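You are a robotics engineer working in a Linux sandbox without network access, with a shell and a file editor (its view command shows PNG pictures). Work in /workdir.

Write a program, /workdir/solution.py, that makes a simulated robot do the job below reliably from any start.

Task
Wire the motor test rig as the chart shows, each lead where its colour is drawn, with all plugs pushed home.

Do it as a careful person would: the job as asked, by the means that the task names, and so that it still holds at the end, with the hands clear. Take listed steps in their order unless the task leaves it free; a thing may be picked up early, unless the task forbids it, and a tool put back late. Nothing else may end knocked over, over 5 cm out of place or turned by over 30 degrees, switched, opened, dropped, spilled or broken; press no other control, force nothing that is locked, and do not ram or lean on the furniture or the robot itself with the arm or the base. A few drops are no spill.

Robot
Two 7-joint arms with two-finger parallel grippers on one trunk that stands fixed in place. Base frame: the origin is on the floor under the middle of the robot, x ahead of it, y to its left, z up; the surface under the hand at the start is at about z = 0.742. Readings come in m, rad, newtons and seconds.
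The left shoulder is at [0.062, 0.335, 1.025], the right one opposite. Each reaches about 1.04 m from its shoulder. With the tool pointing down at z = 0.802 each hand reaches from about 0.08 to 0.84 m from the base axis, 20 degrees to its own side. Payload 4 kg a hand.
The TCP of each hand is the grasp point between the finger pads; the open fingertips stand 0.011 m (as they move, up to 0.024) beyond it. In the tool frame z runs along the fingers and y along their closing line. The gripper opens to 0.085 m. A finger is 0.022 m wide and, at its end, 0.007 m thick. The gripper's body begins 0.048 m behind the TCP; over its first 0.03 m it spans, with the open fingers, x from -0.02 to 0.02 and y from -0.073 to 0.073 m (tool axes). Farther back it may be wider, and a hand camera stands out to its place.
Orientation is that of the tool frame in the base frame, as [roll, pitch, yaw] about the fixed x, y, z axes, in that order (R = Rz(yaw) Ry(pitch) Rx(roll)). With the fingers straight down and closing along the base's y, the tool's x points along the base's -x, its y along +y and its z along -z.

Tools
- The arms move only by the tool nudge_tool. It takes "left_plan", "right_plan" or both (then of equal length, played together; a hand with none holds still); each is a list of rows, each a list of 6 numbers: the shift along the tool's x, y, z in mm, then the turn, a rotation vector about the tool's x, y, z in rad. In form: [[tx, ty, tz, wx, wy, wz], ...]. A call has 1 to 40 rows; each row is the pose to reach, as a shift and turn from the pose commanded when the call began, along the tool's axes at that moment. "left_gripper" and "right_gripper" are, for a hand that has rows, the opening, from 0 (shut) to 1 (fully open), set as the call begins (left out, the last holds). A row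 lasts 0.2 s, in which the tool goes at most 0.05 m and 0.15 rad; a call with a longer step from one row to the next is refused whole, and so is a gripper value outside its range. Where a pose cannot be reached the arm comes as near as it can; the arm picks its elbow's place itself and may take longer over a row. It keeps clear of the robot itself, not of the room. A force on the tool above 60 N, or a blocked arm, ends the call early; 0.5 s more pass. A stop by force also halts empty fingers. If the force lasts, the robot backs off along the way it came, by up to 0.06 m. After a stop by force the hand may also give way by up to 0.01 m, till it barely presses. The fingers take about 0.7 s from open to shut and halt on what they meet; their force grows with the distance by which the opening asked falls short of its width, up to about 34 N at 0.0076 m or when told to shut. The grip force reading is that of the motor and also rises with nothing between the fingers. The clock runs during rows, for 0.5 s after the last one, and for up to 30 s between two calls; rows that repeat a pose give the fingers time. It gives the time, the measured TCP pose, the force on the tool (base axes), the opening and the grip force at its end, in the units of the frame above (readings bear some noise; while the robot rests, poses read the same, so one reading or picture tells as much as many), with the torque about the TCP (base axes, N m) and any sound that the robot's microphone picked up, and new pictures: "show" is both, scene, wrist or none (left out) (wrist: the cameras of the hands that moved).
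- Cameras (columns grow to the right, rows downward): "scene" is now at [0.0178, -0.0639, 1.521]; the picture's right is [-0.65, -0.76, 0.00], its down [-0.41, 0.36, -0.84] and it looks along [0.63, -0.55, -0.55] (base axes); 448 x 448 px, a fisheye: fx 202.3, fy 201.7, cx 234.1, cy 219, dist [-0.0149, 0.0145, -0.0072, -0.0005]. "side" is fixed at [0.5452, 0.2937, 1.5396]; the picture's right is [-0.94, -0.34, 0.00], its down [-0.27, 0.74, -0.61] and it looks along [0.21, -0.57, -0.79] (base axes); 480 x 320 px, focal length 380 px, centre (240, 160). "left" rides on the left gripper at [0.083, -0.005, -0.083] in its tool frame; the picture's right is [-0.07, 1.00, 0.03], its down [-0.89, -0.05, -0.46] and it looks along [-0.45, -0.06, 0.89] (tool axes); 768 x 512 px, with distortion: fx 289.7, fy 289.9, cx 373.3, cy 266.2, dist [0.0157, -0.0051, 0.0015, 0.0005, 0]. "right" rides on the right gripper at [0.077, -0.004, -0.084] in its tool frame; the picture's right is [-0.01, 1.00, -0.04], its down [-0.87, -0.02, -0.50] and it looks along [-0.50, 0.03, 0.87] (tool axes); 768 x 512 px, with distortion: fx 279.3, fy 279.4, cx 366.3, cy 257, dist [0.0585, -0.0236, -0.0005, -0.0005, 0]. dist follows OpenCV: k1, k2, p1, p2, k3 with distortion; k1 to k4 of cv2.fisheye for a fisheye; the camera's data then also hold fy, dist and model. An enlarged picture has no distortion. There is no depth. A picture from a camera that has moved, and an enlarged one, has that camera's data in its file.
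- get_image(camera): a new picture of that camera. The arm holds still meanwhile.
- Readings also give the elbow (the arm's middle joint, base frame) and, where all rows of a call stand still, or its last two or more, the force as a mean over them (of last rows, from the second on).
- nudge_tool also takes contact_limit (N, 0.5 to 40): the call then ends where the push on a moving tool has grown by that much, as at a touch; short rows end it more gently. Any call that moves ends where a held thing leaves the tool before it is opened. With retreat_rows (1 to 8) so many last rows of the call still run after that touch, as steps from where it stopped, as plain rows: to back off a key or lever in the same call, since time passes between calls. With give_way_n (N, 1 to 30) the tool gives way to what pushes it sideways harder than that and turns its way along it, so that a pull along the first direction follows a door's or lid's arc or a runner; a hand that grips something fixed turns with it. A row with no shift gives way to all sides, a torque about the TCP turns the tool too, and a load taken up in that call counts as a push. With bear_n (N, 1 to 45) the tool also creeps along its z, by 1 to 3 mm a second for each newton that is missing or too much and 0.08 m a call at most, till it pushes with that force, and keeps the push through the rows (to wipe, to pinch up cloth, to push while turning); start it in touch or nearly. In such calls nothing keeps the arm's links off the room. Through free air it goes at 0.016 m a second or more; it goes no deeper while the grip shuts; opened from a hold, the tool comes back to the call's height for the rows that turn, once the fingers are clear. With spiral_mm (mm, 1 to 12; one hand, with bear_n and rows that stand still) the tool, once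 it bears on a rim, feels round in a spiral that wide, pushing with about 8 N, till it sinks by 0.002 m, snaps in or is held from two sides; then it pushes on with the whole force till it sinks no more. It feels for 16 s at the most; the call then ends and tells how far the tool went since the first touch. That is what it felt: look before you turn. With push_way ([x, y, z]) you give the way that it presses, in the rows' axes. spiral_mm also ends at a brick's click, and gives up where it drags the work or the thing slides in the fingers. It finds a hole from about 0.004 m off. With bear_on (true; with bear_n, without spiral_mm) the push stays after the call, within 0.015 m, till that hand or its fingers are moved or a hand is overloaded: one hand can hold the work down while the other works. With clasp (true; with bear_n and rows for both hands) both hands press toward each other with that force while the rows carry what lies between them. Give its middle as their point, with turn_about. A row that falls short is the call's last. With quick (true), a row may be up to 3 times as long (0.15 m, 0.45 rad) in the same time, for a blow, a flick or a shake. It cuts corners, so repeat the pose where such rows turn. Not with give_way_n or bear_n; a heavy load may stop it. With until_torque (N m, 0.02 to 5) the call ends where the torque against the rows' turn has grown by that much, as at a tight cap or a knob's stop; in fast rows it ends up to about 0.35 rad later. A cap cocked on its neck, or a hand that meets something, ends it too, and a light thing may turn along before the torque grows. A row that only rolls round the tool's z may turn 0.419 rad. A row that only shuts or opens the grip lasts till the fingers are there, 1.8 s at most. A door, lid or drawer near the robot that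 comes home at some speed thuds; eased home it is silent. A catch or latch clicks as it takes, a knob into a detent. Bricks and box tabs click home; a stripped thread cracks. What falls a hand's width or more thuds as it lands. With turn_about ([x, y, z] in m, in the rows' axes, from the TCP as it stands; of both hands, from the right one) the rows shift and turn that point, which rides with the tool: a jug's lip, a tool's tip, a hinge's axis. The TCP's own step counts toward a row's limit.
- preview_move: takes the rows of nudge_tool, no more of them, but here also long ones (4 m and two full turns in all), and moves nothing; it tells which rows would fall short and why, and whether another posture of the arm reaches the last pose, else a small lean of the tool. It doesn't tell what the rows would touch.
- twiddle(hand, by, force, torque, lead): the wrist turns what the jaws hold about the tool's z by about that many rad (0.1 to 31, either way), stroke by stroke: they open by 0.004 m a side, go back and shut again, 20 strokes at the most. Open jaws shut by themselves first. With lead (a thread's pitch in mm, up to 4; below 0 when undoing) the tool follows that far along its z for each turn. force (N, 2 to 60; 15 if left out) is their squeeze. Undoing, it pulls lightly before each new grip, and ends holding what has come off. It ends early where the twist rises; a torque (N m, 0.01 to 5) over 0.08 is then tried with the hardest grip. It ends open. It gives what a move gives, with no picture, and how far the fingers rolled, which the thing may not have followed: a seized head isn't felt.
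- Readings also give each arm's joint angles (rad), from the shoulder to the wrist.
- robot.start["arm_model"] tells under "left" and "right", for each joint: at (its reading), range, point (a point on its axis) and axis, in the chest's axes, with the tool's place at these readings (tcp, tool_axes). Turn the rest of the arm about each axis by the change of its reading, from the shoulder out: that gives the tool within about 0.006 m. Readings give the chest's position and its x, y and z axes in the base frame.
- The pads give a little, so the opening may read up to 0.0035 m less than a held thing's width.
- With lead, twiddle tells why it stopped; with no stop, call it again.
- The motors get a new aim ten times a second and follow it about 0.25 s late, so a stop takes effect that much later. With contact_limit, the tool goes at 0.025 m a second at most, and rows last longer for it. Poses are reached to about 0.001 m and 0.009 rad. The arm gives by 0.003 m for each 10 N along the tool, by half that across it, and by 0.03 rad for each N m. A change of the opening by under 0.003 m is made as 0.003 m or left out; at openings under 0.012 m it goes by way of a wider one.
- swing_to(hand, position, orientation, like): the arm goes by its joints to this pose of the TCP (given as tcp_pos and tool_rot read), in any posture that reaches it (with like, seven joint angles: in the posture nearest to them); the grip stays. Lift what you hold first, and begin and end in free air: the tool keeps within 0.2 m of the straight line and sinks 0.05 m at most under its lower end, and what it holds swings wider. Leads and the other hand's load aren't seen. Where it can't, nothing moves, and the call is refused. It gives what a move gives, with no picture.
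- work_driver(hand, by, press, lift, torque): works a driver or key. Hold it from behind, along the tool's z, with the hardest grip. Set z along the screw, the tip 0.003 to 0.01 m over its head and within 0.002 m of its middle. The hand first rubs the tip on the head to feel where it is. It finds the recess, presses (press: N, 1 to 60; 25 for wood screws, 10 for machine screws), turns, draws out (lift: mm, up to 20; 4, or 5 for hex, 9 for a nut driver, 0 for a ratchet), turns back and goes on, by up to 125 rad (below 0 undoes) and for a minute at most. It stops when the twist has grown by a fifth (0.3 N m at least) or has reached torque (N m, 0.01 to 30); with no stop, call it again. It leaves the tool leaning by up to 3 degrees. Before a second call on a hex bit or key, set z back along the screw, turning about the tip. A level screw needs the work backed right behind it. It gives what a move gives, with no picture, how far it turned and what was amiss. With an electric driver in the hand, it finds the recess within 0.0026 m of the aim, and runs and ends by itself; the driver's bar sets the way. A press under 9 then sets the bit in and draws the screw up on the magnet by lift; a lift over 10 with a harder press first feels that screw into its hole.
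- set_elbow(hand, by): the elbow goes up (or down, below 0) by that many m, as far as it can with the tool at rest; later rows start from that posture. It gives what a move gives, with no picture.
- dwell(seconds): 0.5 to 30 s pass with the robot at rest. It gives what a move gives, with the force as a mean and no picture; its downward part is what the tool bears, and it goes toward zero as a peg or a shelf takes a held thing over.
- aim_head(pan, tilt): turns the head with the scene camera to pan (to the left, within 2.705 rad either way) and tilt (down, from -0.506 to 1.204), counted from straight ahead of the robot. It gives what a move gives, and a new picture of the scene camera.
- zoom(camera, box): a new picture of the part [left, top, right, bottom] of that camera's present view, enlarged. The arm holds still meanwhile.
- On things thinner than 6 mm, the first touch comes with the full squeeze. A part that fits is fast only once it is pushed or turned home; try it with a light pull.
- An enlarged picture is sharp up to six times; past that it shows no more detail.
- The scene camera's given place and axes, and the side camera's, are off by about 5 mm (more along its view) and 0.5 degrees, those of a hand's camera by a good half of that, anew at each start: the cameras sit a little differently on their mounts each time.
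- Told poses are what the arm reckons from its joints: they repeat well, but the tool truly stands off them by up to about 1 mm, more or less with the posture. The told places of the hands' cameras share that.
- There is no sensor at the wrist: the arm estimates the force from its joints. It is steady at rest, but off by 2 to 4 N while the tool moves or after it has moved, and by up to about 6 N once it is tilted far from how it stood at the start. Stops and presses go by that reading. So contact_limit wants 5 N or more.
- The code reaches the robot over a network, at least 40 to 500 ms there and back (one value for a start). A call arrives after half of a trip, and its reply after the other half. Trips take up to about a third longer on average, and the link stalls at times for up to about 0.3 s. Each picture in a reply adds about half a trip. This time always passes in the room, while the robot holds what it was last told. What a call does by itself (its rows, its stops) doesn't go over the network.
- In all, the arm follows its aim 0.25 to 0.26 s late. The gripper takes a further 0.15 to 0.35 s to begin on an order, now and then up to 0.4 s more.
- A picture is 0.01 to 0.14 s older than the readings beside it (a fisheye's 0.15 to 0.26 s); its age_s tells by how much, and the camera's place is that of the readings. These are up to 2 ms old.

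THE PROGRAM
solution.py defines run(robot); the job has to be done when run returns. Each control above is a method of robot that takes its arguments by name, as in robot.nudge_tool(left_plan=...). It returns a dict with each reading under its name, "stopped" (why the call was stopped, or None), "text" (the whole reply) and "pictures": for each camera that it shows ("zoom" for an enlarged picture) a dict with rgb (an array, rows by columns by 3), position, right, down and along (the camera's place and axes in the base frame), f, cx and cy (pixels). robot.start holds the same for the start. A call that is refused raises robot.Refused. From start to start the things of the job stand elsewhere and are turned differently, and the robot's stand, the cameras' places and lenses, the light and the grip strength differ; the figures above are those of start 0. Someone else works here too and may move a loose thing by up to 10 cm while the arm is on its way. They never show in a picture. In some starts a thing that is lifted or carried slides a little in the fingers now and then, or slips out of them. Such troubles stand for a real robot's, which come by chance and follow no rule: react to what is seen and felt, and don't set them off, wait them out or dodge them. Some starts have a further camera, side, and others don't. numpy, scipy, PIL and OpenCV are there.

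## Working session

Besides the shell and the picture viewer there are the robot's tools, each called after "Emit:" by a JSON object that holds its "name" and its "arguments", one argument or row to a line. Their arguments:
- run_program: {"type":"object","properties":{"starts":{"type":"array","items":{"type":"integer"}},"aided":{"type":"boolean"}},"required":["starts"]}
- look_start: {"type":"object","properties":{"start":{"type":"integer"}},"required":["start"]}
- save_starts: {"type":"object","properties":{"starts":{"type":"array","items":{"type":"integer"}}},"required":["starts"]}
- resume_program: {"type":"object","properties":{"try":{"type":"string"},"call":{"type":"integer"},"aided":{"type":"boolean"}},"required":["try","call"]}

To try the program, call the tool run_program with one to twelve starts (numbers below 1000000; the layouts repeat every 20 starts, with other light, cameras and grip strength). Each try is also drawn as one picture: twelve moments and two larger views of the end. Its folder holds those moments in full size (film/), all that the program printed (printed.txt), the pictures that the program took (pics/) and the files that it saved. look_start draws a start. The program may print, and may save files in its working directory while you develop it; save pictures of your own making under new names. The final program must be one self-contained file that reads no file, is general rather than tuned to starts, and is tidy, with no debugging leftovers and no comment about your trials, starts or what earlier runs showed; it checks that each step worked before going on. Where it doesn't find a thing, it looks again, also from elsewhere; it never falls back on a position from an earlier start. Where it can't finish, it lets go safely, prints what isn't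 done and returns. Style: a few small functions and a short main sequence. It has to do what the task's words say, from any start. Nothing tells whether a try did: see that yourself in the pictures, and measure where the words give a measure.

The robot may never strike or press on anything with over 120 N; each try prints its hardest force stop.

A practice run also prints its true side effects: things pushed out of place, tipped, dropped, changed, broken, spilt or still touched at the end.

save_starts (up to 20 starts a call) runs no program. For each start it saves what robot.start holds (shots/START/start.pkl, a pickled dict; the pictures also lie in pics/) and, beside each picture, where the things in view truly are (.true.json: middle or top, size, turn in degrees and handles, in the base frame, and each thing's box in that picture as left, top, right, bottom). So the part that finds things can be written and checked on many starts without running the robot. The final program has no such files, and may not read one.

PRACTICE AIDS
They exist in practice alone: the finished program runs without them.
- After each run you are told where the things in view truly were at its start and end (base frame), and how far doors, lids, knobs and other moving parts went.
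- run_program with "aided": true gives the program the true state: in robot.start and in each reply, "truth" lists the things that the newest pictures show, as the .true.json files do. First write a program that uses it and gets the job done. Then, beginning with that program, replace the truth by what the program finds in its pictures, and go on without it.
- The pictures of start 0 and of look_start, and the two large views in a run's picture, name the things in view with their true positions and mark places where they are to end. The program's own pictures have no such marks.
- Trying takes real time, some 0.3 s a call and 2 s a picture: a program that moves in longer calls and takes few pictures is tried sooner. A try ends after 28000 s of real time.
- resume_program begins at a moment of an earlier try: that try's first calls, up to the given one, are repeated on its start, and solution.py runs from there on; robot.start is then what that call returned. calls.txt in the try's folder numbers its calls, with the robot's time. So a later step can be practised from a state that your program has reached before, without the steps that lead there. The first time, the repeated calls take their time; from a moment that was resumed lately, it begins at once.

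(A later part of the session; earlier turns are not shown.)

```bash
cd /workdir/dev; cat src/10_head.py src/20_view.py src/25_terrain.py src/30_arm.py
```

```text
"""Wires the motor test rig as its chart shows.

Lengths are in mm. Places are told in the rig's frame: the origin is on the table under the middle of the row of
sockets, x runs along the row from the supply to the motor, y to the back of the rig, z up. A pose is a 4 x 4 matrix.
A plug's frame sits in the middle of its body, with z along the pin and x along the sleeve where the cord leaves.
"""
from collections import namedtuple
from contextlib import suppress
from itertools import product
from operator import attrgetter

import cv2
import numpy as np
from scipy.ndimage import correlate1d, median_filter
from scipy.optimize import least_squares
from scipy.spatial.transform import Rotation

X, Y, Z = np.eye(3)
RANDOM = np.random.default_rng(0)

# The make of the rig.
TOP = 40
SOCKETS = np.array([[x, 0., TOP] for x in (-220, -180, -115, -75, -13, 27, 73, 113, 180, 220)])
POSTS = np.array([[x, 121.6, 22] for x in range(-225, 226, 50)])
MODULES = [(-250, -150, (225, 225, 220)), (-140, -50, (220, 180, 40)), (-40, 140, (50, 100, 160)),
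           (150, 250, (60, 130, 90))]
FRONT, BACK = -34, 65
LEDGES = np.array([[-22, 45, TOP], [118, 45, TOP]])     # where its top has room for a loose plug
# What a hand keeps off, as left, right, front, back and top.
OBSTACLES = [(-250, 250, FRONT, BACK, TOP), (-243, 243, -47, 78, 3.5),                    # modules and their flanges
             (-105, -85, 36, 56, 54), (8, 92, 38, 58, 54), (172, 236, 37, 59, 66),        # fuse cap, heat sink, motor
             (-240, 240, 112, 132, 3), *[(x - 8, x + 8, 114, 129, z) for x, _, z in POSTS],    # rack and its posts
             (-260, 260, 300, 999, 290),                                                  # the chart's ground
             (-999, -372, -100, 240, 145), (-999, -372, 240, 999, 290)]                   # the neighbour's bench

# The make of a plug: where the place to grip it, its sleeve and its pin's tip lie along it. Its body is 12 x 12 x 30.
GRIP, SLEEVE, TIP = -11, 7, 33
COLOURS = ('black', 'red', 'orange', 'yellow', 'blue')
HUES = dict(red=(-35, -20, 9, 16), orange=(9, 16, 35, 44), yellow=(35, 44, 70, 85), blue=(190, 210, 235, 255))
INKS = ((1, 1, 1), (0.1, 1, 1), (0, 0.45, 1), (0, 0.1, 1), (1, 0.55, 0.1))

# The make of the robot.
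ROUGH_TABLE_HEIGHT = 742
UPPER_ARM, FOREARM, HAND = 420.8, 314.4, 309.5
FINGERTIP, FULL_OPENING = 24, 85


class Setback(Exception):
    """A step did not work; the job goes on with a fresh look."""


# ---------------------------------------------------------------- geometry

def unit(v):
    return np.asarray(v, float) / np.linalg.norm(v, axis=-1, keepdims=True)


def pose(place=(0, 0, 0), turn=(0, 0, 0)):
    """Pose(s) from a place and a rotation vector in degrees."""
    place, turn = np.broadcast_arrays(np.asarray(place, float), np.asarray(turn, float))
    result = np.tile(np.eye(4), place.shape[:-1] + (1, 1))
    result[..., :3, :3] = Rotation.from_rotvec(np.radians(turn).reshape(-1, 3)).as_matrix().reshape(turn.shape + (3,))
    result[..., :3, 3] = place
    return result


def facing(place, z, x):
    """The pose with that z axis whose x axis lies nearest to x."""
    y = unit(np.cross(z, x))
    result = pose(place)
    result[:3, :3] = np.column_stack([np.cross(y, unit(z)), y, unit(z)])
    return result


def carry(poses, points):
    """Points given in the frame of pose(s), told in the outer frame."""
    return np.atleast_2d(points) @ poses[..., :3, :3].swapaxes(-1, -2) + poses[..., None, :3, 3]


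def difference(a, b):
    """Shift (mm) and turn (rad) from pose a to pose b, in a's axes."""
    step = np.linalg.inv(a) @ b
    return step[:3, 3], Rotation.from_matrix(step[:3, :3]).as_rotvec()


def apart(a, b):
    """Distance (mm) and angle (degrees) between two poses."""
    shift, turn = difference(a, b)
    return np.linalg.norm(shift), np.degrees(np.linalg.norm(turn))


# ---------------------------------------------------------------- pictures

def logs(rgb):
    """Log colours, in which light and shade only add."""
    return np.log(np.asarray(rgb, np.float32) + 8)


def ramp(values, zero, one):
    return np.clip((values - zero) / (one - zero), 0, 1)


def grid(left, right, front, back, z, step):
    x, y = np.meshgrid(np.arange(left, right, step), np.arange(front, back, step))
    return np.stack([x, y, np.full(x.shape, float(z))], -1)


class View:
    """A picture without distortion, and the pose of its camera."""

    def __init__(self, picture):
        self.rgb, self.f = picture['rgb'], picture['f']
        self.centre = np.array([picture['cx'], picture['cy']]) - 0.5
        self.camera = facing(1000 * picture['position'], picture['along'], picture['right'])

    def pixels(self, points):
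        local = (points - self.camera[:3, 3]) @ self.camera[:3, :3]
        return local[..., :2] / np.maximum(local[..., 2:], 1) * self.f + self.centre

    def colours(self, points):
        """The colours seen at a 2-d array of points."""
        return cv2.remap(self.rgb, self.pixels(points).astype(np.float32), None, cv2.INTER_LINEAR,
                         borderMode=cv2.BORDER_REPLICATE)

    def shows(self, points, margin=0):
        at = self.pixels(points)
        return ((at >= margin) & (at < np.array(self.rgb.shape[1::-1]) - margin)).all(-1)


def zoom(robot, camera, middle, half_width):
    size = np.array(robot.start['pictures'][camera]['rgb'].shape[1::-1])
    half = size * min(half_width / size[0], 0.5)
    middle = np.clip(middle, half, size - half)
    box = np.r_[middle - half, middle + half].round().astype(int).tolist()
    return View(robot.zoom(camera=camera, box=box)['pictures']['zoom'])


def head_view(robot, pan, tilt, half_angle):
    lens = robot.aim_head(pan=float(pan), tilt=float(tilt))['pictures']['scene']
    robot.dwell(seconds=0.5)
    return zoom(robot, 'scene', [lens['cx'], lens['cy']], lens['f'] * half_angle)


# ---------------------------------------------------------------- room for the hand

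def box_points(low, high, step):
    """Points on the faces of a box."""
    points = np.array(list(product(*[np.linspace(a, b, int(np.ceil((b - a) / step)) + 1) for a, b in zip(low, high)])))
    return points[((points == low) | (points == high)).any(1)]


def fingertip(opening):
    """How far the fingertips stand beyond the tool's origin."""
    return np.sqrt(57 ** 2 - (opening / 2 - 5.4) ** 2) - 33


# One finger, told from the middle of its tip's inner edge: pad, rib and links.
FINGER_POINTS = np.concatenate([box_points(*box) for box in (
    ((-11, 0, 0), (11, 6.5, 0), 4.4), ((-11, 0, -36), (11, 6.5, -6), 11), ((-7, 13.3, -36), (7, 13.3, -7), 7.5),
    ((-14, 10, -46), (14, 32, -46), 10), ((-19, 0, -60), (19, 38, -60), 13))])
HAND_POINTS = np.concatenate([box_points(low, high, 22) for low, high in (
    ((-20, -68, -85), (20, 68, -65)), ((-38, -42, -150), (38, 42, -85)),          # links, palm
    ((50, -17, -114), (95, 17, -82)), ((20, -45, -190), (80, 45, -133)),          # camera, its bracket
    ((-59, -21, -121), (-38, 21, -77)),                                           # the box on the palm's other side
    ((-44, -44, -260), (44, 44, -150)), ((-58, -58, -370), (58, 58, -270)))])     # wrist
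PLUG_POINTS = np.r_[box_points((-6, -6, -15), (6, 6, 15), 3), box_points((-2, -2, 17), (2, 2, TIP), 4),
                    box_points((8, -3, SLEEVE - 3), (17, 3, SLEEVE + 3), 3)]


class Terrain:
    """Height maps of what stands on the bench, widened by several margins."""
    corner = np.array([-450, -130])

    def __init__(self):
        self.chart([])

    def chart(self, filled_sockets):
        boxes = OBSTACLES + [(x - 6, x + 6, -6, 7, TOP + 30) for x in SOCKETS[list(filled_sockets), 0]]
        heights = np.zeros((900, 500), np.float32)
        for *sides, top in sorted(boxes, key=lambda box: box[4]):
            left, right, front, back = np.int_(sides - self.corner.repeat(2)).clip(0)
            heights[left:right, front:back] = top
        self.maps = {margin: cv2.dilate(heights, cv2.getStructuringElement(cv2.MORPH_ELLIPSE, (2 * margin + 1,) * 2))
                     for margin in (1, 3, 5, 12)}

    def heights(self, points, margin):
        cells = np.int_(points[..., :2] - self.corner).clip(0, [899, 499])
        return self.maps[margin][cells[..., 0], cells[..., 1]]

    def space(self, middle, half_width, half_depth):
        """Points round a place where the middle of a loose plug may be."""
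        points = middle * [1, 1, 0] + np.array([grid(-half_width, half_width, -half_depth, half_depth, z, 4) for z in range(7, 75, 6)])
        return points[(points[..., 2] > self.heights(points, 1) + 2) & (points[..., 2] < self.heights(points, 12) + 34)]

    def gaps(self, tools, points, margin):
        """How high the lowest of the points, which ride on each pose, is over the terrain."""
        points = carry(tools, points)
        return (points[..., 2] - self.heights(points, margin)).min(-1)

    def finger_gaps(self, tools, opening, margin):
        """The gap under the fingers at an opening."""
        tips = np.multiply.outer(opening / 2, Y) + np.multiply.outer(fingertip(opening - 6), Z)
        return np.minimum(*(self.gaps(tools @ pose(turn=turn * Z) @ pose(tips), FINGER_POINTS, margin) for turn in (0, 180)))

    def room(self, tools):
        """The gap under the hand's body."""
        return self.gaps(tools, HAND_POINTS, 12)

    def detour(self, tools):
        """A path bent up and toward the robot as far as the hand needs."""
        bulge = np.sin(np.linspace(0, np.pi, len(tools)))[:, None]
        needed = min(self.room(tools[[0, -1]]).min() - 3, 20)
        paths = [pose(bulge * [0, -ahead, up]) @ tools for ahead, up in ((0, 0), (20, 30), (50, 60), (100, 90))]
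        return max(paths, key=lambda path: min(self.room(path[::25]).min(), needed))


# ---------------------------------------------------------------- arms

class Arm:
    """One arm with its gripper and camera, worked in the rig's frame."""

    def __init__(self, robot, side, terrain):
        self.robot, self.side, self.terrain = robot, side, terrain
        sign = 1 if side == 'left' else -1
        self.signs = np.array([-sign, 1, sign, 1, sign, 1, sign])
        self.limits = np.array(robot.start['arm_model'][side]['range'])
        self.shoulder = 1000 * np.array(robot.start['chest position']) + [60, 332 * sign, 0]
        self.rig = pose([550, 0, ROUGH_TABLE_HEIGHT], -90 * Z)   # the rig's frame in the base frame, as this arm finds it
        self.mount = np.eye(4)      # from the camera's told pose to its true one
        self.grey = None            # how the grey mat looks to the camera, once it is calibrated
        self.shut = self.snapped = False
        self.read(robot.start)
        self.order = self.reading
        self.lens = View(robot.start['pictures'][side])
        self.lens.camera = np.linalg.inv(self.reading) @ self.lens.camera

    def read(self, reply):
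        self.reading = pose(1000 * np.array(reply[self.side + '_tcp_pos']))
        self.reading[:3, :3] = Rotation.from_euler('xyz', reply[self.side + '_tool_rot']).as_matrix()
        self.joints = np.array(reply[self.side + '_joint angles'])
        self.push = reply[self.side + '_wrist_force'][2]
        self.width = 1000 * reply[self.side + '_width']
        self.snapped |= 'snap' in reply['text'].partition('heard:')[2]

    @property
    def tool(self):
        """The measured pose of the tool."""
        return np.linalg.inv(self.rig) @ self.reading

    @property
    def aim(self):
        """The commanded pose of the tool."""
        return np.linalg.inv(self.rig) @ self.order

    @property
    def holding(self):
        return self.shut and self.width > 1.5

    def postures(self, tool):
        """Joint angles that reach a pose, for many places of the elbow, and how awkward each is."""
        tool = self.rig @ tool
        wrist = tool[:3, 3] - HAND * tool[:3, 2] - self.shoulder
        span = np.linalg.norm(wrist)
        if not 260 < span < 724:
            return np.zeros((0, 7)), np.zeros(0)
        swivel = np.linspace(-1.2, 1.2, 17)[:, None]
        aside = unit(np.cross(wrist, Z))
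        lift = np.arccos((span ** 2 + UPPER_ARM ** 2 - FOREARM ** 2) / (2 * span * UPPER_ARM))
        out = np.cos(swivel) * np.cross(aside, wrist / span) + np.sin(swivel) * aside
        upper = np.cos(lift) * wrist / span + np.sin(lift) * out
        fore = unit(wrist - UPPER_ARM * upper)
        hinge = unit(np.cross(upper, fore))
        hand = np.stack([np.cross(hinge, fore), hinge, fore], 1) @ tool[:3, :3] * [-1, -1, 1]
        joints = np.column_stack([ball_angles(np.stack([np.cross(hinge, upper), hinge, upper], 2)),
                                  np.arccos((upper * fore).sum(1)), ball_angles(hand)])
        flipped = joints * [1, 1, 1, 1, 1, -1, 1] + [0, 0, 0, 0, np.pi, 0, np.pi]
        joints = (np.r_[joints, flipped] * self.signs + np.pi) % (2 * np.pi) - np.pi
        room = np.minimum(joints - self.limits[:, 0], self.limits[:, 1] - joints).min(1)
        awkward = 6 * np.maximum(0.4 - room, 0) + 4 * np.maximum(0.4 - abs(joints[:, 5]), 0)
        return joints[room > 0.08], (awkward + np.tile(swivel[:, 0], 2) ** 2)[room > 0.08]

    def posture(self, tool, near=None):
        """The best joint angles for a pose when coming from near, and their cost (infinite if there are none)."""
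        joints, cost = self.postures(tool)
        if not len(joints):
            return None, np.inf
        cost = cost + 0.4 * np.linalg.norm(joints - (self.joints if near is None else near), axis=1)
        return joints[cost.argmin()], cost.min()

    def play(self, tools, opening=None, **options):
        """Goes through the poses, one to a row. Returns why it was stopped, or None."""
        steps = [difference(self.aim, tool) for tool in tools]
        options[self.side + '_plan'] = [np.concatenate(step).tolist() for step in steps]
        if opening is not None:
            options[self.side + '_gripper'] = opening / FULL_OPENING
        reply = self.robot.nudge_tool(**options)
        self.read(reply)
        self.order = self.rig @ tools[-1]
        if reply['stopped'] or 'bear_n' in options or 'out of reach' in reply['text']:
            self.order = self.reading
        return reply['stopped']

    def move(self, tool, step=30, **options):
        """Goes straight to a pose."""
        shift, turn = difference(self.aim, tool)
        count = int(max(np.linalg.norm(shift) / step, np.linalg.norm(turn) / 0.12)) + 1
        shares = np.linspace(0, 1, min(count, 40) + 1)[1:, None]
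        return self.play(self.aim @ pose(shares * shift, shares * np.degrees(turn)), **options)

    def grip(self, opening):
        self.play([self.aim], opening)
        self.shut = opening == 0

    def twiddle(self, by):
        self.read(self.robot.twiddle(hand=self.side, by=by, force=30, torque=0.15))
        self.order = self.reading

    def swing(self, tool, joints):
        """Goes to a pose by the joints, if it can."""
        goal = self.rig @ tool
        with suppress(self.robot.Refused):
            self.read(self.robot.swing_to(hand=self.side, position=(goal[:3, 3] / 1000).tolist(), like=joints.tolist(),
                                          orientation=Rotation.from_matrix(goal[:3, :3]).as_euler('xyz').tolist()))
            self.order = self.reading

    def route(self, tool, joints):
        """Poses on the way to a pose, turned as evenly moving joints turn them, and those joint angles."""
        angles = np.linspace(self.joints, joints, 1000)
        tools = np.linalg.inv(self.rig)
        for angle, axis in zip(np.degrees(angles * self.signs).T, (Z, Y, Z, Y, Z, Y, Z)):
            tools = tools @ pose(turn=angle[:, None] * axis)
        tools = tools @ pose(turn=180 * Z)
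        tools[:, :3, 3] = np.linspace(self.aim[:3, 3], tool[:3, 3], 1000)
        tools = self.terrain.detour(tools)
        turns = Rotation.from_matrix(tools[:, :3, :3])
        shifts = np.linalg.norm(np.diff(tools[:, :3, 3], axis=0), axis=1)
        least = max(abs(joints - self.joints).max() / 0.15, 0.1) / 1000
        rows = np.cumsum(np.maximum((turns[:-1].inv() * turns[1:]).magnitude() / 0.12, shifts / 35).clip(least))
        chosen = 1 + np.searchsorted(rows, np.linspace(0, rows[-1], int(rows[-1]) + 2)[1:])
        return tools[chosen], angles[chosen]

    def travel(self, tool, **options):
        """Goes through free air to a pose, leg by leg, putting the posture right wherever it strays."""
        joints, origin = self.posture(tool)[0], self.aim
        for _ in range(0 if joints is None else 8):
            tools, angles = self.route(tool, joints)
            leg = np.array_split(tools, (len(tools) + 11) // 12)[0]
            if self.play(leg, **options):
                slack = (origin - self.aim)[:3, 3]
                self.move(pose(slack * 30 / max(np.linalg.norm(slack), 30)) @ self.aim)
                raise Setback('the hand was held up on its way')
            astray = abs(self.joints - angles[len(leg) - 1]).max() > (0.6 if len(leg) == len(tools) else 1)
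            if astray or max(apart(self.tool, leg[-1])) > 4:
                self.swing(leg[-1], angles[len(leg) - 1])
            if max(apart(self.tool, tool)) < 4:
                return
        raise Setback('there is no way to a pose')

    def inward(self, place):
        """The level direction from a place to the shoulder."""
        return unit((carry(np.linalg.inv(self.rig), self.shoulder)[0] - place) * [1, 1, 0])

    def above(self, tool, height):
        """The pose at a height over another, drawn in toward the shoulder where the reach is short."""
        ways = pose((height - tool[2, 3]) * Z + np.outer((0, 10, 20, 35, 60), self.inward(tool[:3, 3]))) @ tool
        return next((way for way in ways if len(self.postures(way)[0])), ways[-1])

    def rise(self, height, **options):
        if self.aim[2, 3] < height - 5 and self.move(self.above(self.aim, height), **options):
            raise Setback('the hand was held back as it rose')

    def park(self):
        rest = np.linalg.inv(self.rig) @ facing(self.shoulder * [1, 1.9, 1] + [250, 0, 20], -Z, X)
        if apart(self.tool, rest)[0] > 20:
            self.rise(180)
            self.travel(rest)

    def viewpoint(self, target, way, distance, up):
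        """The tool pose whose camera looks that way at a target, past the fingers; up is the top of the picture."""
        sight = facing(self.lens.camera[:3, 3], [-0.21, 0, 1], X)
        return facing(target - distance * unit(way), way, up) @ np.linalg.inv(sight)

    def picture(self, target, radius):
        """An enlarged picture of what lies within a radius of a target."""
        local = carry(np.linalg.inv(self.tool), target)[0]
        depth = (local - self.lens.camera[:3, 3]) @ self.lens.camera[:3, 2]
        view = zoom(self.robot, self.side, self.lens.pixels(local), 1.5 * self.lens.f * radius / depth)
        view.camera = np.linalg.inv(self.rig) @ view.camera @ self.mount
        return view

    def look(self, target, way, distance, radius, up=Y, others=()):
        """Goes to take a picture of a target, looking as nearly that way as it can but not as other views do."""
        *offsets, turns = np.transpose(list(product(np.linspace(-1.2, 1.2, 17), np.linspace(-1.2, 1.2, 17), [0], (0, -50, 50))))
        ways = unit(way + np.transpose(offsets))
        costs = np.linalg.norm(ways - unit(way), axis=1) + abs(turns) / 150
        costs += sum(ramp(np.linalg.norm(ways - unit(target - other.camera[:3, 3]), axis=1), 0.45, 0) for other in others)
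        for i in np.argsort(costs):
            tool = self.viewpoint(target, ways[i], distance, carry(pose(turn=turns[i] * Z), up)[0])
            if ways[i, 2] < -0.6 and len(self.postures(tool)[0]) and self.terrain.room(tool) > 15:
                self.travel(tool)
                return self.picture(target, radius)
        raise Setback('a place cannot be looked at')


def ball_angles(turns):
    """The z-y-z angles of rotation matrices."""
    return np.column_stack([np.arctan2(turns[:, 1, 2], turns[:, 0, 2]), np.arccos(turns[:, 2, 2].clip(-1, 1)),
                            np.arctan2(turns[:, 2, 1], -turns[:, 2, 0])])
```

```bash
cd /workdir/dev; cat src/40_rig.py src/50_plugs.py src/55_looking.py
```

```text
# ---------------------------------------------------------------- finding the rig

def tints(rgb):
    """Colours with most of their brightness taken out."""
    rgb = np.asarray(rgb, np.float32) + 20
    mean = rgb.mean(-1, keepdims=True)
    return rgb / mean + 0.1 * np.log(mean)


def match_modules(view, frames, background):
    """Seeks the row of coloured modules in the plane of each frame. Returns its likeliest pose and how well it fits."""
    spots = grid(-262.5, 263, -67.5, 83, TOP, 5)
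    pattern = np.full(spots.shape, background)
    for left, right, colour in MODULES:
        pattern[(spots[..., 0] >= left) & (spots[..., 0] <= right) & (abs(spots[..., 1] - 10) < 55)] = colour
    found = []
    for frame in frames:
        area = carry(frame, grid(-900, 900, -400, 400, TOP, 5))
        fit = cv2.matchTemplate(tints(view.colours(area)), tints(pattern), cv2.TM_CCOEFF_NORMED)
        places = area[:fit.shape[0], :fit.shape[1]] - frame[:3, :3] @ spots[0, 0]
        fit[(np.linalg.norm((places - frame[:3, 3]) * [2, 1, 1], axis=-1) > 650) | ~view.shows(places, 20)] = -1
        best = np.unravel_index(fit.argmax(), fit.shape)
        found.append((pose(places[best] - frame[:3, 3]) @ frame, fit[best]))
    return max(found, key=lambda item: item[1])


def find_rig(robot):
    """The rough pose of the rig in the base frame, from the head camera."""
    frames = pose([550, 0, ROUGH_TABLE_HEIGHT], np.outer(range(-170, -9, 2), Z))
    for least, tilt in ((0.65, 0.85), (0.45, 1)):
        for pan in (0, -0.6, 0.6):
            rig, fit = match_modules(head_view(robot, pan, tilt, 0.72), frames, 140)
            if fit > least:
                return rig
    raise Setback('the rig is not in sight')


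def line_inks(view, drawing):
    """The shares of red, green and blue that the line drawn from each socket takes out of the paper."""
    strip = logs(view.colours(carry(drawing, grid(-280, 281, -62, -50, TOP, 1)))).mean(0)
    ink = np.maximum(median_filter(strip, (31, 1)) - strip, 1e-3)
    combs = [np.int_(280 + shift + scale * SOCKETS[:, :1] + np.arange(-4, 5))
             for shift in range(-16, 17, 2) for scale in np.arange(0.92, 1.1, 0.01)]
    comb = max(combs, key=lambda comb: np.sqrt(ink[comb].max((1, 2))).sum())
    return unit([line[line.max(1).argmax()] for line in ink[comb]])


def read_chart(robot, rig):
    """The colour of the lead for each socket. The chart draws the modules to scale, with a line from each socket."""
    for aside, up in ((0, 130), (100, 180), (-100, 180), (0, 60)):
        x, y, z = carry(rig, [aside, 470, up])[0] - 1000 * robot.start['pictures']['scene']['position']
        view = head_view(robot, np.arctan2(y, x), np.arctan2(-z, np.hypot(x, y)), 0.29)
        frames = [view.camera @ pose(view.f / scale * Z, turn * Z) @ pose(turn=180 * X)
                  for scale in np.arange(0.39, 0.54, 0.02) for turn in range(-21, 13, 3)]
        drawing, fit = match_modules(view, frames, 225)
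        likeness = line_inks(view, drawing) @ unit(INKS).T
        if fit > 0.5 and likeness.max(1).min() > 0.95 and (np.bincount(likeness.argmax(1)) == 2).all():
            return likeness.argmax(1)
    raise Setback('the chart could not be read')


def ring_strength(view, area):
    """How much each spot of a level grid of 0.5 mm looks like the middle of a socket's ring."""
    image = logs(view.colours(area))
    radius = np.hypot(*np.mgrid[-22:23, -22:23]) / 2
    bands = [np.clip(half + 0.25 - abs(radius - middle), 0, 0.5) for middle, half in ((3.4, 0.4), (5, 0.5), (7, 0.6), (8.8, 0.6))]
    gap, inner, outer, beyond = (cv2.filter2D(image, -1, band / band.sum()) for band in bands)
    return np.sqrt(np.maximum(((inner - gap) * (outer - beyond)).sum(-1), 0))


def find_rings(view):
    """The sockets that a picture shows, each with the pixel of its middle."""
    patches = {i: socket + grid(-34, 34, -34, 34, 0, 0.5) for i, socket in enumerate(SOCKETS) if view.shows(socket, 40)}
    strengths = {i: ring_strength(view, patch) for i, patch in patches.items()}
    together = sum(cv2.dilate(np.sqrt(s), np.ones((9, 3))) for s in strengths.values()) + np.zeros((136, 136))
    row, column = np.unravel_index(together.argmax(), together.shape)
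    near = np.hypot(*(np.indices(together.shape) - [[[row]], [[column]]])) < 12
    rings = []
    for i, strength in strengths.items():
        weight = np.maximum(strength * near - 0.7 * strength[near].max(), 0)
        if strength[near].max() > 0.2:
            rings.append((SOCKETS[i], view.pixels((patches[i] * weight[..., None]).sum((0, 1)) / weight.sum())))
    return rings


def adjust(arm, sightings):
    """Fits the rig's pose and the camera's seat to the rings seen. Returns their misses in mm."""
    start = arm.rig

    def misses(x):
        arm.rig, arm.mount = start @ pose(x[:3], x[3] * Z), pose(x[4:7], x[7:])
        result = [x[4:7] / 10, x[7:]]
        for view, told, rings in sightings:
            view.camera = np.linalg.inv(arm.rig) @ told @ arm.mount
            result += [(view.pixels(socket) - pixel) * 250 / view.f for socket, pixel in rings]
        return np.concatenate(result)

    return abs(misses(least_squares(misses, np.zeros(10), loss='soft_l1', f_scale=0.4).x)[6:])


def calibrate(arm):
    """Looks at the sockets from several sides, to learn just where the rig stands and how the camera sits."""
    near = np.clip(carry(np.linalg.inv(arm.rig), arm.shoulder)[0, 0], -150, 150)
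    sightings = []
    for x, way, up in ((-140, -Z, Y), (140, -Z, Y), (near, -X - Z, X), (near, 0.7 * Y - Z, X), (near, 0.6 * Y - Z, Y),
                       (near, X - Z, -X), (near, 0.3 * Y - Z, -X - Y)):
        with suppress(Setback):
            view = arm.look(np.array([x, 0, TOP]), way, 240, 95, up)
            sightings.append((view, arm.rig @ view.camera @ np.linalg.inv(arm.mount), find_rings(view)))
            misses = adjust(arm, sightings)
    if len(sightings) < 3 or len(misses) < 24 or np.median(misses) > 0.7:
        raise Setback('the sockets were not made out')
    mat = arm.look(np.array([near, 210, 0]), 0.3 * Y - Z, 280, 110)
    arm.grey = np.median(mat.colours(grid(near - 150, near + 150, 140, 280, 0, 5)), (0, 1))


# ---------------------------------------------------------------- finding plugs

Plug = namedtuple('Plug', 'pose colour fit')
# What counts for each part of a plug's outline: an edge along it, the colour within, the colour without, a bias.
STROKE_WEIGHTS = np.float32([     # for black plugs, for the others
    [(1.7, 1.5, 0.1, -1), (1.6, 1.1, -0.5, -0.7)],      # flank
    [(2.4, 2.9, -1.5, -1.4), (1.8, 2, -2.5, -1.2)],     # end
    [(1.8, 2.9, -1.4, 0), (2.2, 2.1, -2, -0.3)],        # sleeve
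    [(1.6, -1.4, 0.9, -0.3), (1.5, -0.7, 0.1, -0.4)],   # pin
    [(-0.7, 0.3, 0, -1.2), (-0.4, 0.4, 0.2, -1.2)],     # inside
    [(-0.9, -0.2, -0.1, -0.2), (-0.7, -0.1, 0, -0.2)],  # past a flank's corner
    [(-1.3, -0.3, 0.2, -0.4), (-0.9, 0.1, 0.1, -0.3)],  # past an end's corner
    [(0.4, 0.2, 0.2, -0.1), (0.6, 0, 0, -0.1)]])        # the ridge that faces the camera


def colour_masks(rgb, grey, reach):
    """How much each pixel has each of the leads' colours. Black is what is darker than its surroundings within reach."""
    curves = np.dstack([np.interp(range(256), (0, level, 255), (0, 1, 255 / grey.mean())) for level in grey])
    hue, saturation, value = cv2.split(cv2.cvtColor(cv2.LUT(rgb, np.float32(curves)), cv2.COLOR_RGB2HSV))
    vivid = ramp(saturation * value / np.sqrt(value + 0.1), 0.17, 0.3)
    hue = (hue + 60) % 360 - 60
    masks = [vivid * ramp(hue, *HUES[name][:2]) * ramp(hue, *HUES[name][:1:-1]) for name in COLOURS[1:]]
    around = cv2.morphologyEx(value.clip(0.2, 1.1), cv2.MORPH_CLOSE, np.ones((2 * int(reach) + 1,) * 2))
    return np.float32([(1 - vivid) * ramp(value / around, 0.95, 0.4)] + masks)


def edge_field(rgb):
    """The sharp edges of a picture, as complex numbers whose angle is twice that of the edge."""
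    detail = cv2.GaussianBlur(logs(rgb), None, 0.9) - cv2.GaussianBlur(logs(rgb), None, 5)
    down, right = np.gradient(detail, axis=(0, 1))
    field = ((down - 1j * right) ** 2).sum(-1)
    return field / (cv2.dilate(abs(field), np.ones((3, 3))) + 0.003)


def eye_map(edges, scale):
    """How much the edges run round each pixel as they do round the metal eye in a plug's rear end."""
    rows, columns = (np.indices((2 * int(4 * scale) + 1,) * 2) - int(4 * scale)) / scale
    band = ramp(abs(np.hypot(rows, columns) - 2.6), 1.3, 0.7)
    ring = -np.exp(2j * np.arctan2(rows, columns)) * band / band.sum()
    return ramp(np.minimum(*(cv2.filter2D(part(edges), -1, part(ring)) for part in (np.real, np.imag))), 0.075, 0.2)


def outline_strokes():
    """The strokes by which a plug is known: ends, radii, half size of the core, part, and side (0: toward the camera)."""
    flank, end, sleeve, pin, inside, past_flank, past_end, ridge = range(8)
    core = np.array([4.8, 4.8, 13.8])
    edges = [(Z, -13, 0, flank), (Z, 0, 13, flank), (Z, -28, -18, past_flank), (Z, 18, 28, past_flank)]
    edges += [(way, *edge) for way in (X, Y) for edge in ((-4.8, 4.8, end), (-16, -8, past_end), (8, 16, past_end))]
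    strokes = [((a * way, b * way), (1.1, 1.1), core * (1 - way), part) for way, a, b, part in edges]
    strokes += [((7.5 * X + SLEEVE * Z, 16 * X + SLEEVE * Z), (3.8, 2.9), 0 * core, sleeve),
                ((16 * Z, 31 * Z), (1.7, 1.7), 0 * core, pin), ((-12 * Z, 12 * Z), (2, 2), 0 * core, inside)]
    strokes = [stroke + (side,) for stroke in strokes for side in (-1, 1)]
    return [np.float32(column) for column in zip(*strokes, ((-12 * Z, 12 * Z), (1, 1), core * (1 - Z), ridge, 0))]


class Matcher:
    """Tells how well plugs in given poses agree with one picture."""
    ends, radii, cores, parts, sides = outline_strokes()

    def __init__(self, view, grey, target):
        self.view = view
        self.scale = view.f / np.linalg.norm(target - view.camera[:3, 3])       # pixels to a mm
        self.masks = colour_masks(cv2.GaussianBlur(view.rgb, None, 0.7), grey, 12 * self.scale)
        self.edges = edge_field(view.rgb)
        self.eyes = eye_map(self.edges, self.scale)
        self.blurred = {}

    def blurred_by(self, blur):
        """Two harmonics of the edges' angles and the eye map, spread out by so many mm."""
        if blur not in self.blurred:
            both = np.dstack([self.edges, self.edges ** 2 / (abs(self.edges) + 1e-6)]).astype(np.complex64)
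            sigma = blur * self.scale
            both = cv2.GaussianBlur(both.view(np.float32), None, sigma) * np.float32(np.hypot(1, sigma))
            eyes = cv2.dilate(self.eyes, np.ones((2 * int(sigma) + 1,) * 2))
            self.blurred[blur] = both.view(np.complex64).reshape(-1, 2).T.copy(), eyes
        return self.blurred[blur]

    def index(self, at):
        height, width = self.edges.shape
        return (at.imag + 0.5).clip(0, height - 1).astype(int) * width + (at.real + 0.5).clip(0, width - 1).astype(int)

    def sample(self, image, points):
        return image.take(self.index(self.view.pixels(points) @ [1, 1j]))

    def cues(self, poses, colour, blur):
        """For each pose and stroke: the edge along it, the colour within and without, and one; all times its length."""
        sight = np.einsum('ni,nij->nj', poses[:, :3, 3] - self.view.camera[:3, 3], poses[:, :3, :3])[:, None]
        out = unit(np.cross(self.ends[:, 1] - self.ends[:, 0], sight) * self.sides[:, None] - 1e-3 * sight)[:, :, None]
        rim = self.ends + np.sign(out) * self.cores[:, None] + out * self.radii[..., None]
        rim = self.view.pixels(carry(poses, rim.reshape(len(poses), -1, 3))).astype(np.float32).view(np.complex64)
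        start, run = rim[:, ::2, 0], rim[:, 1::2, 0] - rim[:, ::2, 0]
        spots = start + run * np.float32([0.1, 0.37, 0.63, 0.9])[:, None, None]
        way = run / (abs(run) + 1e-6)
        twice, fourfold = self.blurred_by(blur)[0].take(self.index(spots), 1).mean(1)
        edge = np.minimum((twice * way.conj() ** 2 + fourfold * way.conj() ** 4).real / 2, 1)
        step = 1j * way * self.sides * np.float32((0.5 + blur) * self.scale)
        inner, outer = (self.masks[colour].take(self.index(spots + side * step)).mean(0) for side in (1, -1))
        return np.stack([edge, inner, outer, 1 + 0 * edge], -1) * abs(run)[..., None] / self.scale

    def fits(self, poses, colour, blur):
        """About 1 for a plug in plain view, about 0 for the best that clutter gives."""
        outline = (self.cues(poses, colour, blur) * STROKE_WEIGHTS[self.parts.astype(int), min(colour, 1)]).sum((1, 2))
        rear = carry(poses, -15 * Z)[:, 0]
        shown = ramp((unit(rear - self.view.camera[:3, 3]) * poses[:, :3, 2]).sum(1), 0.55, 0.8)
        return outline / 170 + shown * (0.55 * self.sample(self.blurred_by(blur)[1], rear) - 0.2) + 0.3 * min(colour, 1)


def nudged(poses, steps):
    """Poses shifted (three numbers), turned about the outer axes (three) and rolled about their own z (one)."""
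    result = pose(turn=steps[..., 3:6]) @ poses @ pose(turn=steps[..., 6:] * Z)
    result[..., :3, 3] = poses[..., :3, 3] + steps[..., :3]
    return result


def refine(judge, poses, spread, blurs, count=30):
    """Improves each pose by trying others round it (spread: mm and degrees)."""
    rows = np.arange(len(poses))[:, None]
    for blur in blurs:
        steps = RANDOM.normal(size=(len(poses), count, 7)) * spread * blur
        fits = judge(nudged(poses[:, None], steps).reshape(-1, 4, 4), blur).reshape(-1, count)
        poses = nudged(poses, steps[rows, np.argsort(-fits)[:, :count // 10]].mean(1))
    return poses


def best_variants(judge, poses, variants, blur):
    """For each pose the variant that fits best."""
    return poses @ variants[np.argmax([judge(poses @ variant, blur) for variant in variants], 0)]


def best_apart(judge, poses, blur, count, spacing=0):
    """So many of the poses that fit best, no two of them closer than the spacing."""
    poses, kept = poses[np.argsort(-judge(poses, blur))], []
    while len(poses) and len(kept) < count:
        kept.append(poses[0])
        poses = poses[1:][np.linalg.norm(poses[1:, :3, 3] - poses[0, :3, 3], axis=1) >= spacing]
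    return np.array(kept)


def ways_round(step):
    """The turns of a plug end for end and about its axis, in steps."""
    return np.array([pose(turn=flip * X) @ pose(turn=roll * Z) for flip in (0, 180) for roll in range(0, 360, step)])


def plug_judge(matchers, terrain, colour):
    """A function that tells how well plugs in given poses fit all pictures without sinking into the ground."""
    def judge(poses, blur):
        sunk = 4 - terrain.gaps(poses, [-9 * Z, 9 * Z, 11 * X + SLEEVE * Z], 1)
        doubt = 0.05 * (sunk - blur).clip(0, 12) + 0.1 * poses[:, 2, 2].clip(0) ** 2
        return np.mean([matcher.fits(poses, colour, blur) for matcher in matchers], 0) - doubt
    return judge


def patches(matchers, space, colour, count):
    """So many points of a space at which all pictures show most clearly a patch that is wider than a cord."""
    clearness = []
    for matcher in matchers:
        mask = cv2.blur(matcher.masks[colour], (int(10 * matcher.scale),) * 2)
        busy = ramp(cv2.blur(abs(matcher.edges), (int(16 * matcher.scale),) * 2), 0.02, 0.12)
        mask -= (1 - 0.6 * busy) * cv2.erode(mask, np.ones((int(23 * matcher.scale),) * 2))      # ground of the same colour
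        clearness.append(matcher.sample(mask, space) * matcher.view.shows(space))
    clearness = np.mean(clearness, 0) + np.min(clearness, 0)
    return space[np.argsort(-clearness)[:np.clip((clearness > 0.25).sum(), 1, count)]]


def find_plugs(matchers, terrain, space, colour):
    """The likeliest plugs of a colour whose middles lie in a space, from pictures taken from several sides."""
    judge, effort = plug_judge(matchers, terrain, colour), 1 if colour else 3
    axes = np.array([pose(turn=turn * Z) @ pose(turn=tilt * Y) @ pose(turn=90 * Z)
                     for tilt, step in ((90, 20), (115, 24), (140, 36), (162, 72), (180, 360)) for turn in range(0, 360, step)])
    spread = (1, 1, 1.5, 5, 5, 4, 10)
    poses = best_variants(judge, pose(patches(matchers, space, colour, 500 + 700 * effort)), axes, 2)
    for count, spacing, blurs in ((60, 5, (2, 1.5)), (20, 3, (1.2, 1))):
        poses = best_variants(judge, best_apart(judge, poses, blurs[0], count * effort, spacing), ways_round(45), blurs[1])
        poses = refine(judge, poses, spread, blurs)
    found = []
    for rough in best_apart(judge, poses, 1, 2 + effort, 11):
        poses = rough @ ways_round(30)
        for count, blurs in ((8, (1.5, 1)), (3, (1, 0.7, 0.7)), (1, (0.7, 0.5, 0.5, 0.5, 0.3, 0.3))):
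            poses = best_apart(judge, refine(judge, poses, spread, blurs), 0.5, count)
        found.append(Plug(poses[0], colour, judge(poses, 0.5)[0]))
    return distinct(found)


def distinct(plugs):
    """The best of each group of plugs that fill the same place."""
    kept = []
    for plug in sorted(plugs, key=lambda plug: -plug.fit):
        if all((abs(difference(other.pose, plug.pose)[0]) > (9, 9, 22)).any() for other in kept):
            kept.append(plug)
    return kept


def look_round(arm, target, radius):
    """Matchers for pictures of a place from three sides; one of them looks into the gap behind the rig if need be."""
    inward, views = arm.inward(target), []
    aside, third = 0.4 * np.cross(inward, Z), (0.35 if 30 < target[1] < 45 + radius else -0.6) * inward
    for way in (aside, third, -aside, -0.3 * inward):
        with suppress(Setback):
            views.append(arm.look(target, way + RANDOM.uniform(-0.08, 0.08, 3) - Z, 190 + radius, radius, others=views))
        if len(views) == 3:
            return [Matcher(view, arm.grey, target) for view in views]
    raise Setback('a place cannot be looked at from enough sides')


def standing_plug(arm, terrain, colour, place):
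    """The plug that is known to stand upright at a place, turned as pictures show it, and points on the cords round it."""
    matchers = look_round(arm, place, 62)
    poses = pose(place, np.outer(range(0, 360, 4), Z)) @ pose(turn=180 * X)
    best = best_apart(plug_judge(matchers, terrain, colour), poses, 0.7, 1)[0]
    return Plug(best, colour, 1), cord_points(matchers, best)


def cord_points(matchers, plug_pose):
    """Points round a plug where all pictures show something thin in one of the leads' colours."""
    middle = plug_pose[:3, 3]
    space = np.concatenate([middle * [1, 1, 0] + grid(-50, 50, -50, 50, z, 2) for z in np.arange(3, middle[2] + 30, 3)])
    window = np.ones((int(7 * matchers[0].scale),) * 2)
    thin = [[matcher.sample(cv2.morphologyEx(mask, cv2.MORPH_TOPHAT, window), space) for mask in matcher.masks]
            for matcher in matchers]
    points = space[np.min(thin, 0).max(0) > 0.5]
    return points[(abs(carry(np.linalg.inv(plug_pose), points)) > [8, 8, 17]).any(1)]


def free_spot(arm, near):
    """A clear spot on the mat behind the rack, in easy reach of the arm and of a lead that comes from a place."""
    target = np.array([np.clip(near[0], -150, 150), 205, 0])
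    matcher = Matcher(arm.look(target, 0.2 * Y - Z, 280, 135), arm.grey, target)
    area = target + grid(-180, 180, -80, 90, 3, 2)
    free = np.pad(np.uint8(matcher.sample(matcher.masks.max(0), area) < 0.5), 1)
    room = 2 * cv2.distanceTransform(free, cv2.DIST_L2, 5)[1:-1, 1:-1]
    worth = np.minimum(room, 45) + 0.12 * area @ arm.inward(target) - 0.3 * np.linalg.norm(area - near, axis=2).clip(245)
    return area.reshape(-1, 3)[(worth - 99 * (area[..., 1] < 165)).argmax()]


def cord_across(arm, socket):
    """The way to push a cord that lies across a socket, or None where no sharp edge crosses a ring round it."""
    view = arm.look(SOCKETS[socket], -Z, 210, 30)
    spots = np.outer(np.arange(8.5, 11.1, 0.5), np.exp(1j * np.radians(range(0, 360, 2))))
    colours = np.float32(view.colours(SOCKETS[socket] + np.dstack([spots.real, spots.imag, 0 * spots.real])))
    colours = logs(colours + 0.3 * colours.max(2, keepdims=True))
    edges = spots[abs(correlate1d(colours, [1, 0, -3, 0, 3, 0, -1], axis=1, mode='wrap')).max(2) > 1]
    if len(edges) < 8:
        return None
    way = np.sqrt(-((edges - edges.mean()) ** 2).sum())
    return unit([way.real, way.imag, 0]) * np.sign(((edges.mean() + 8j) / way).real)
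```

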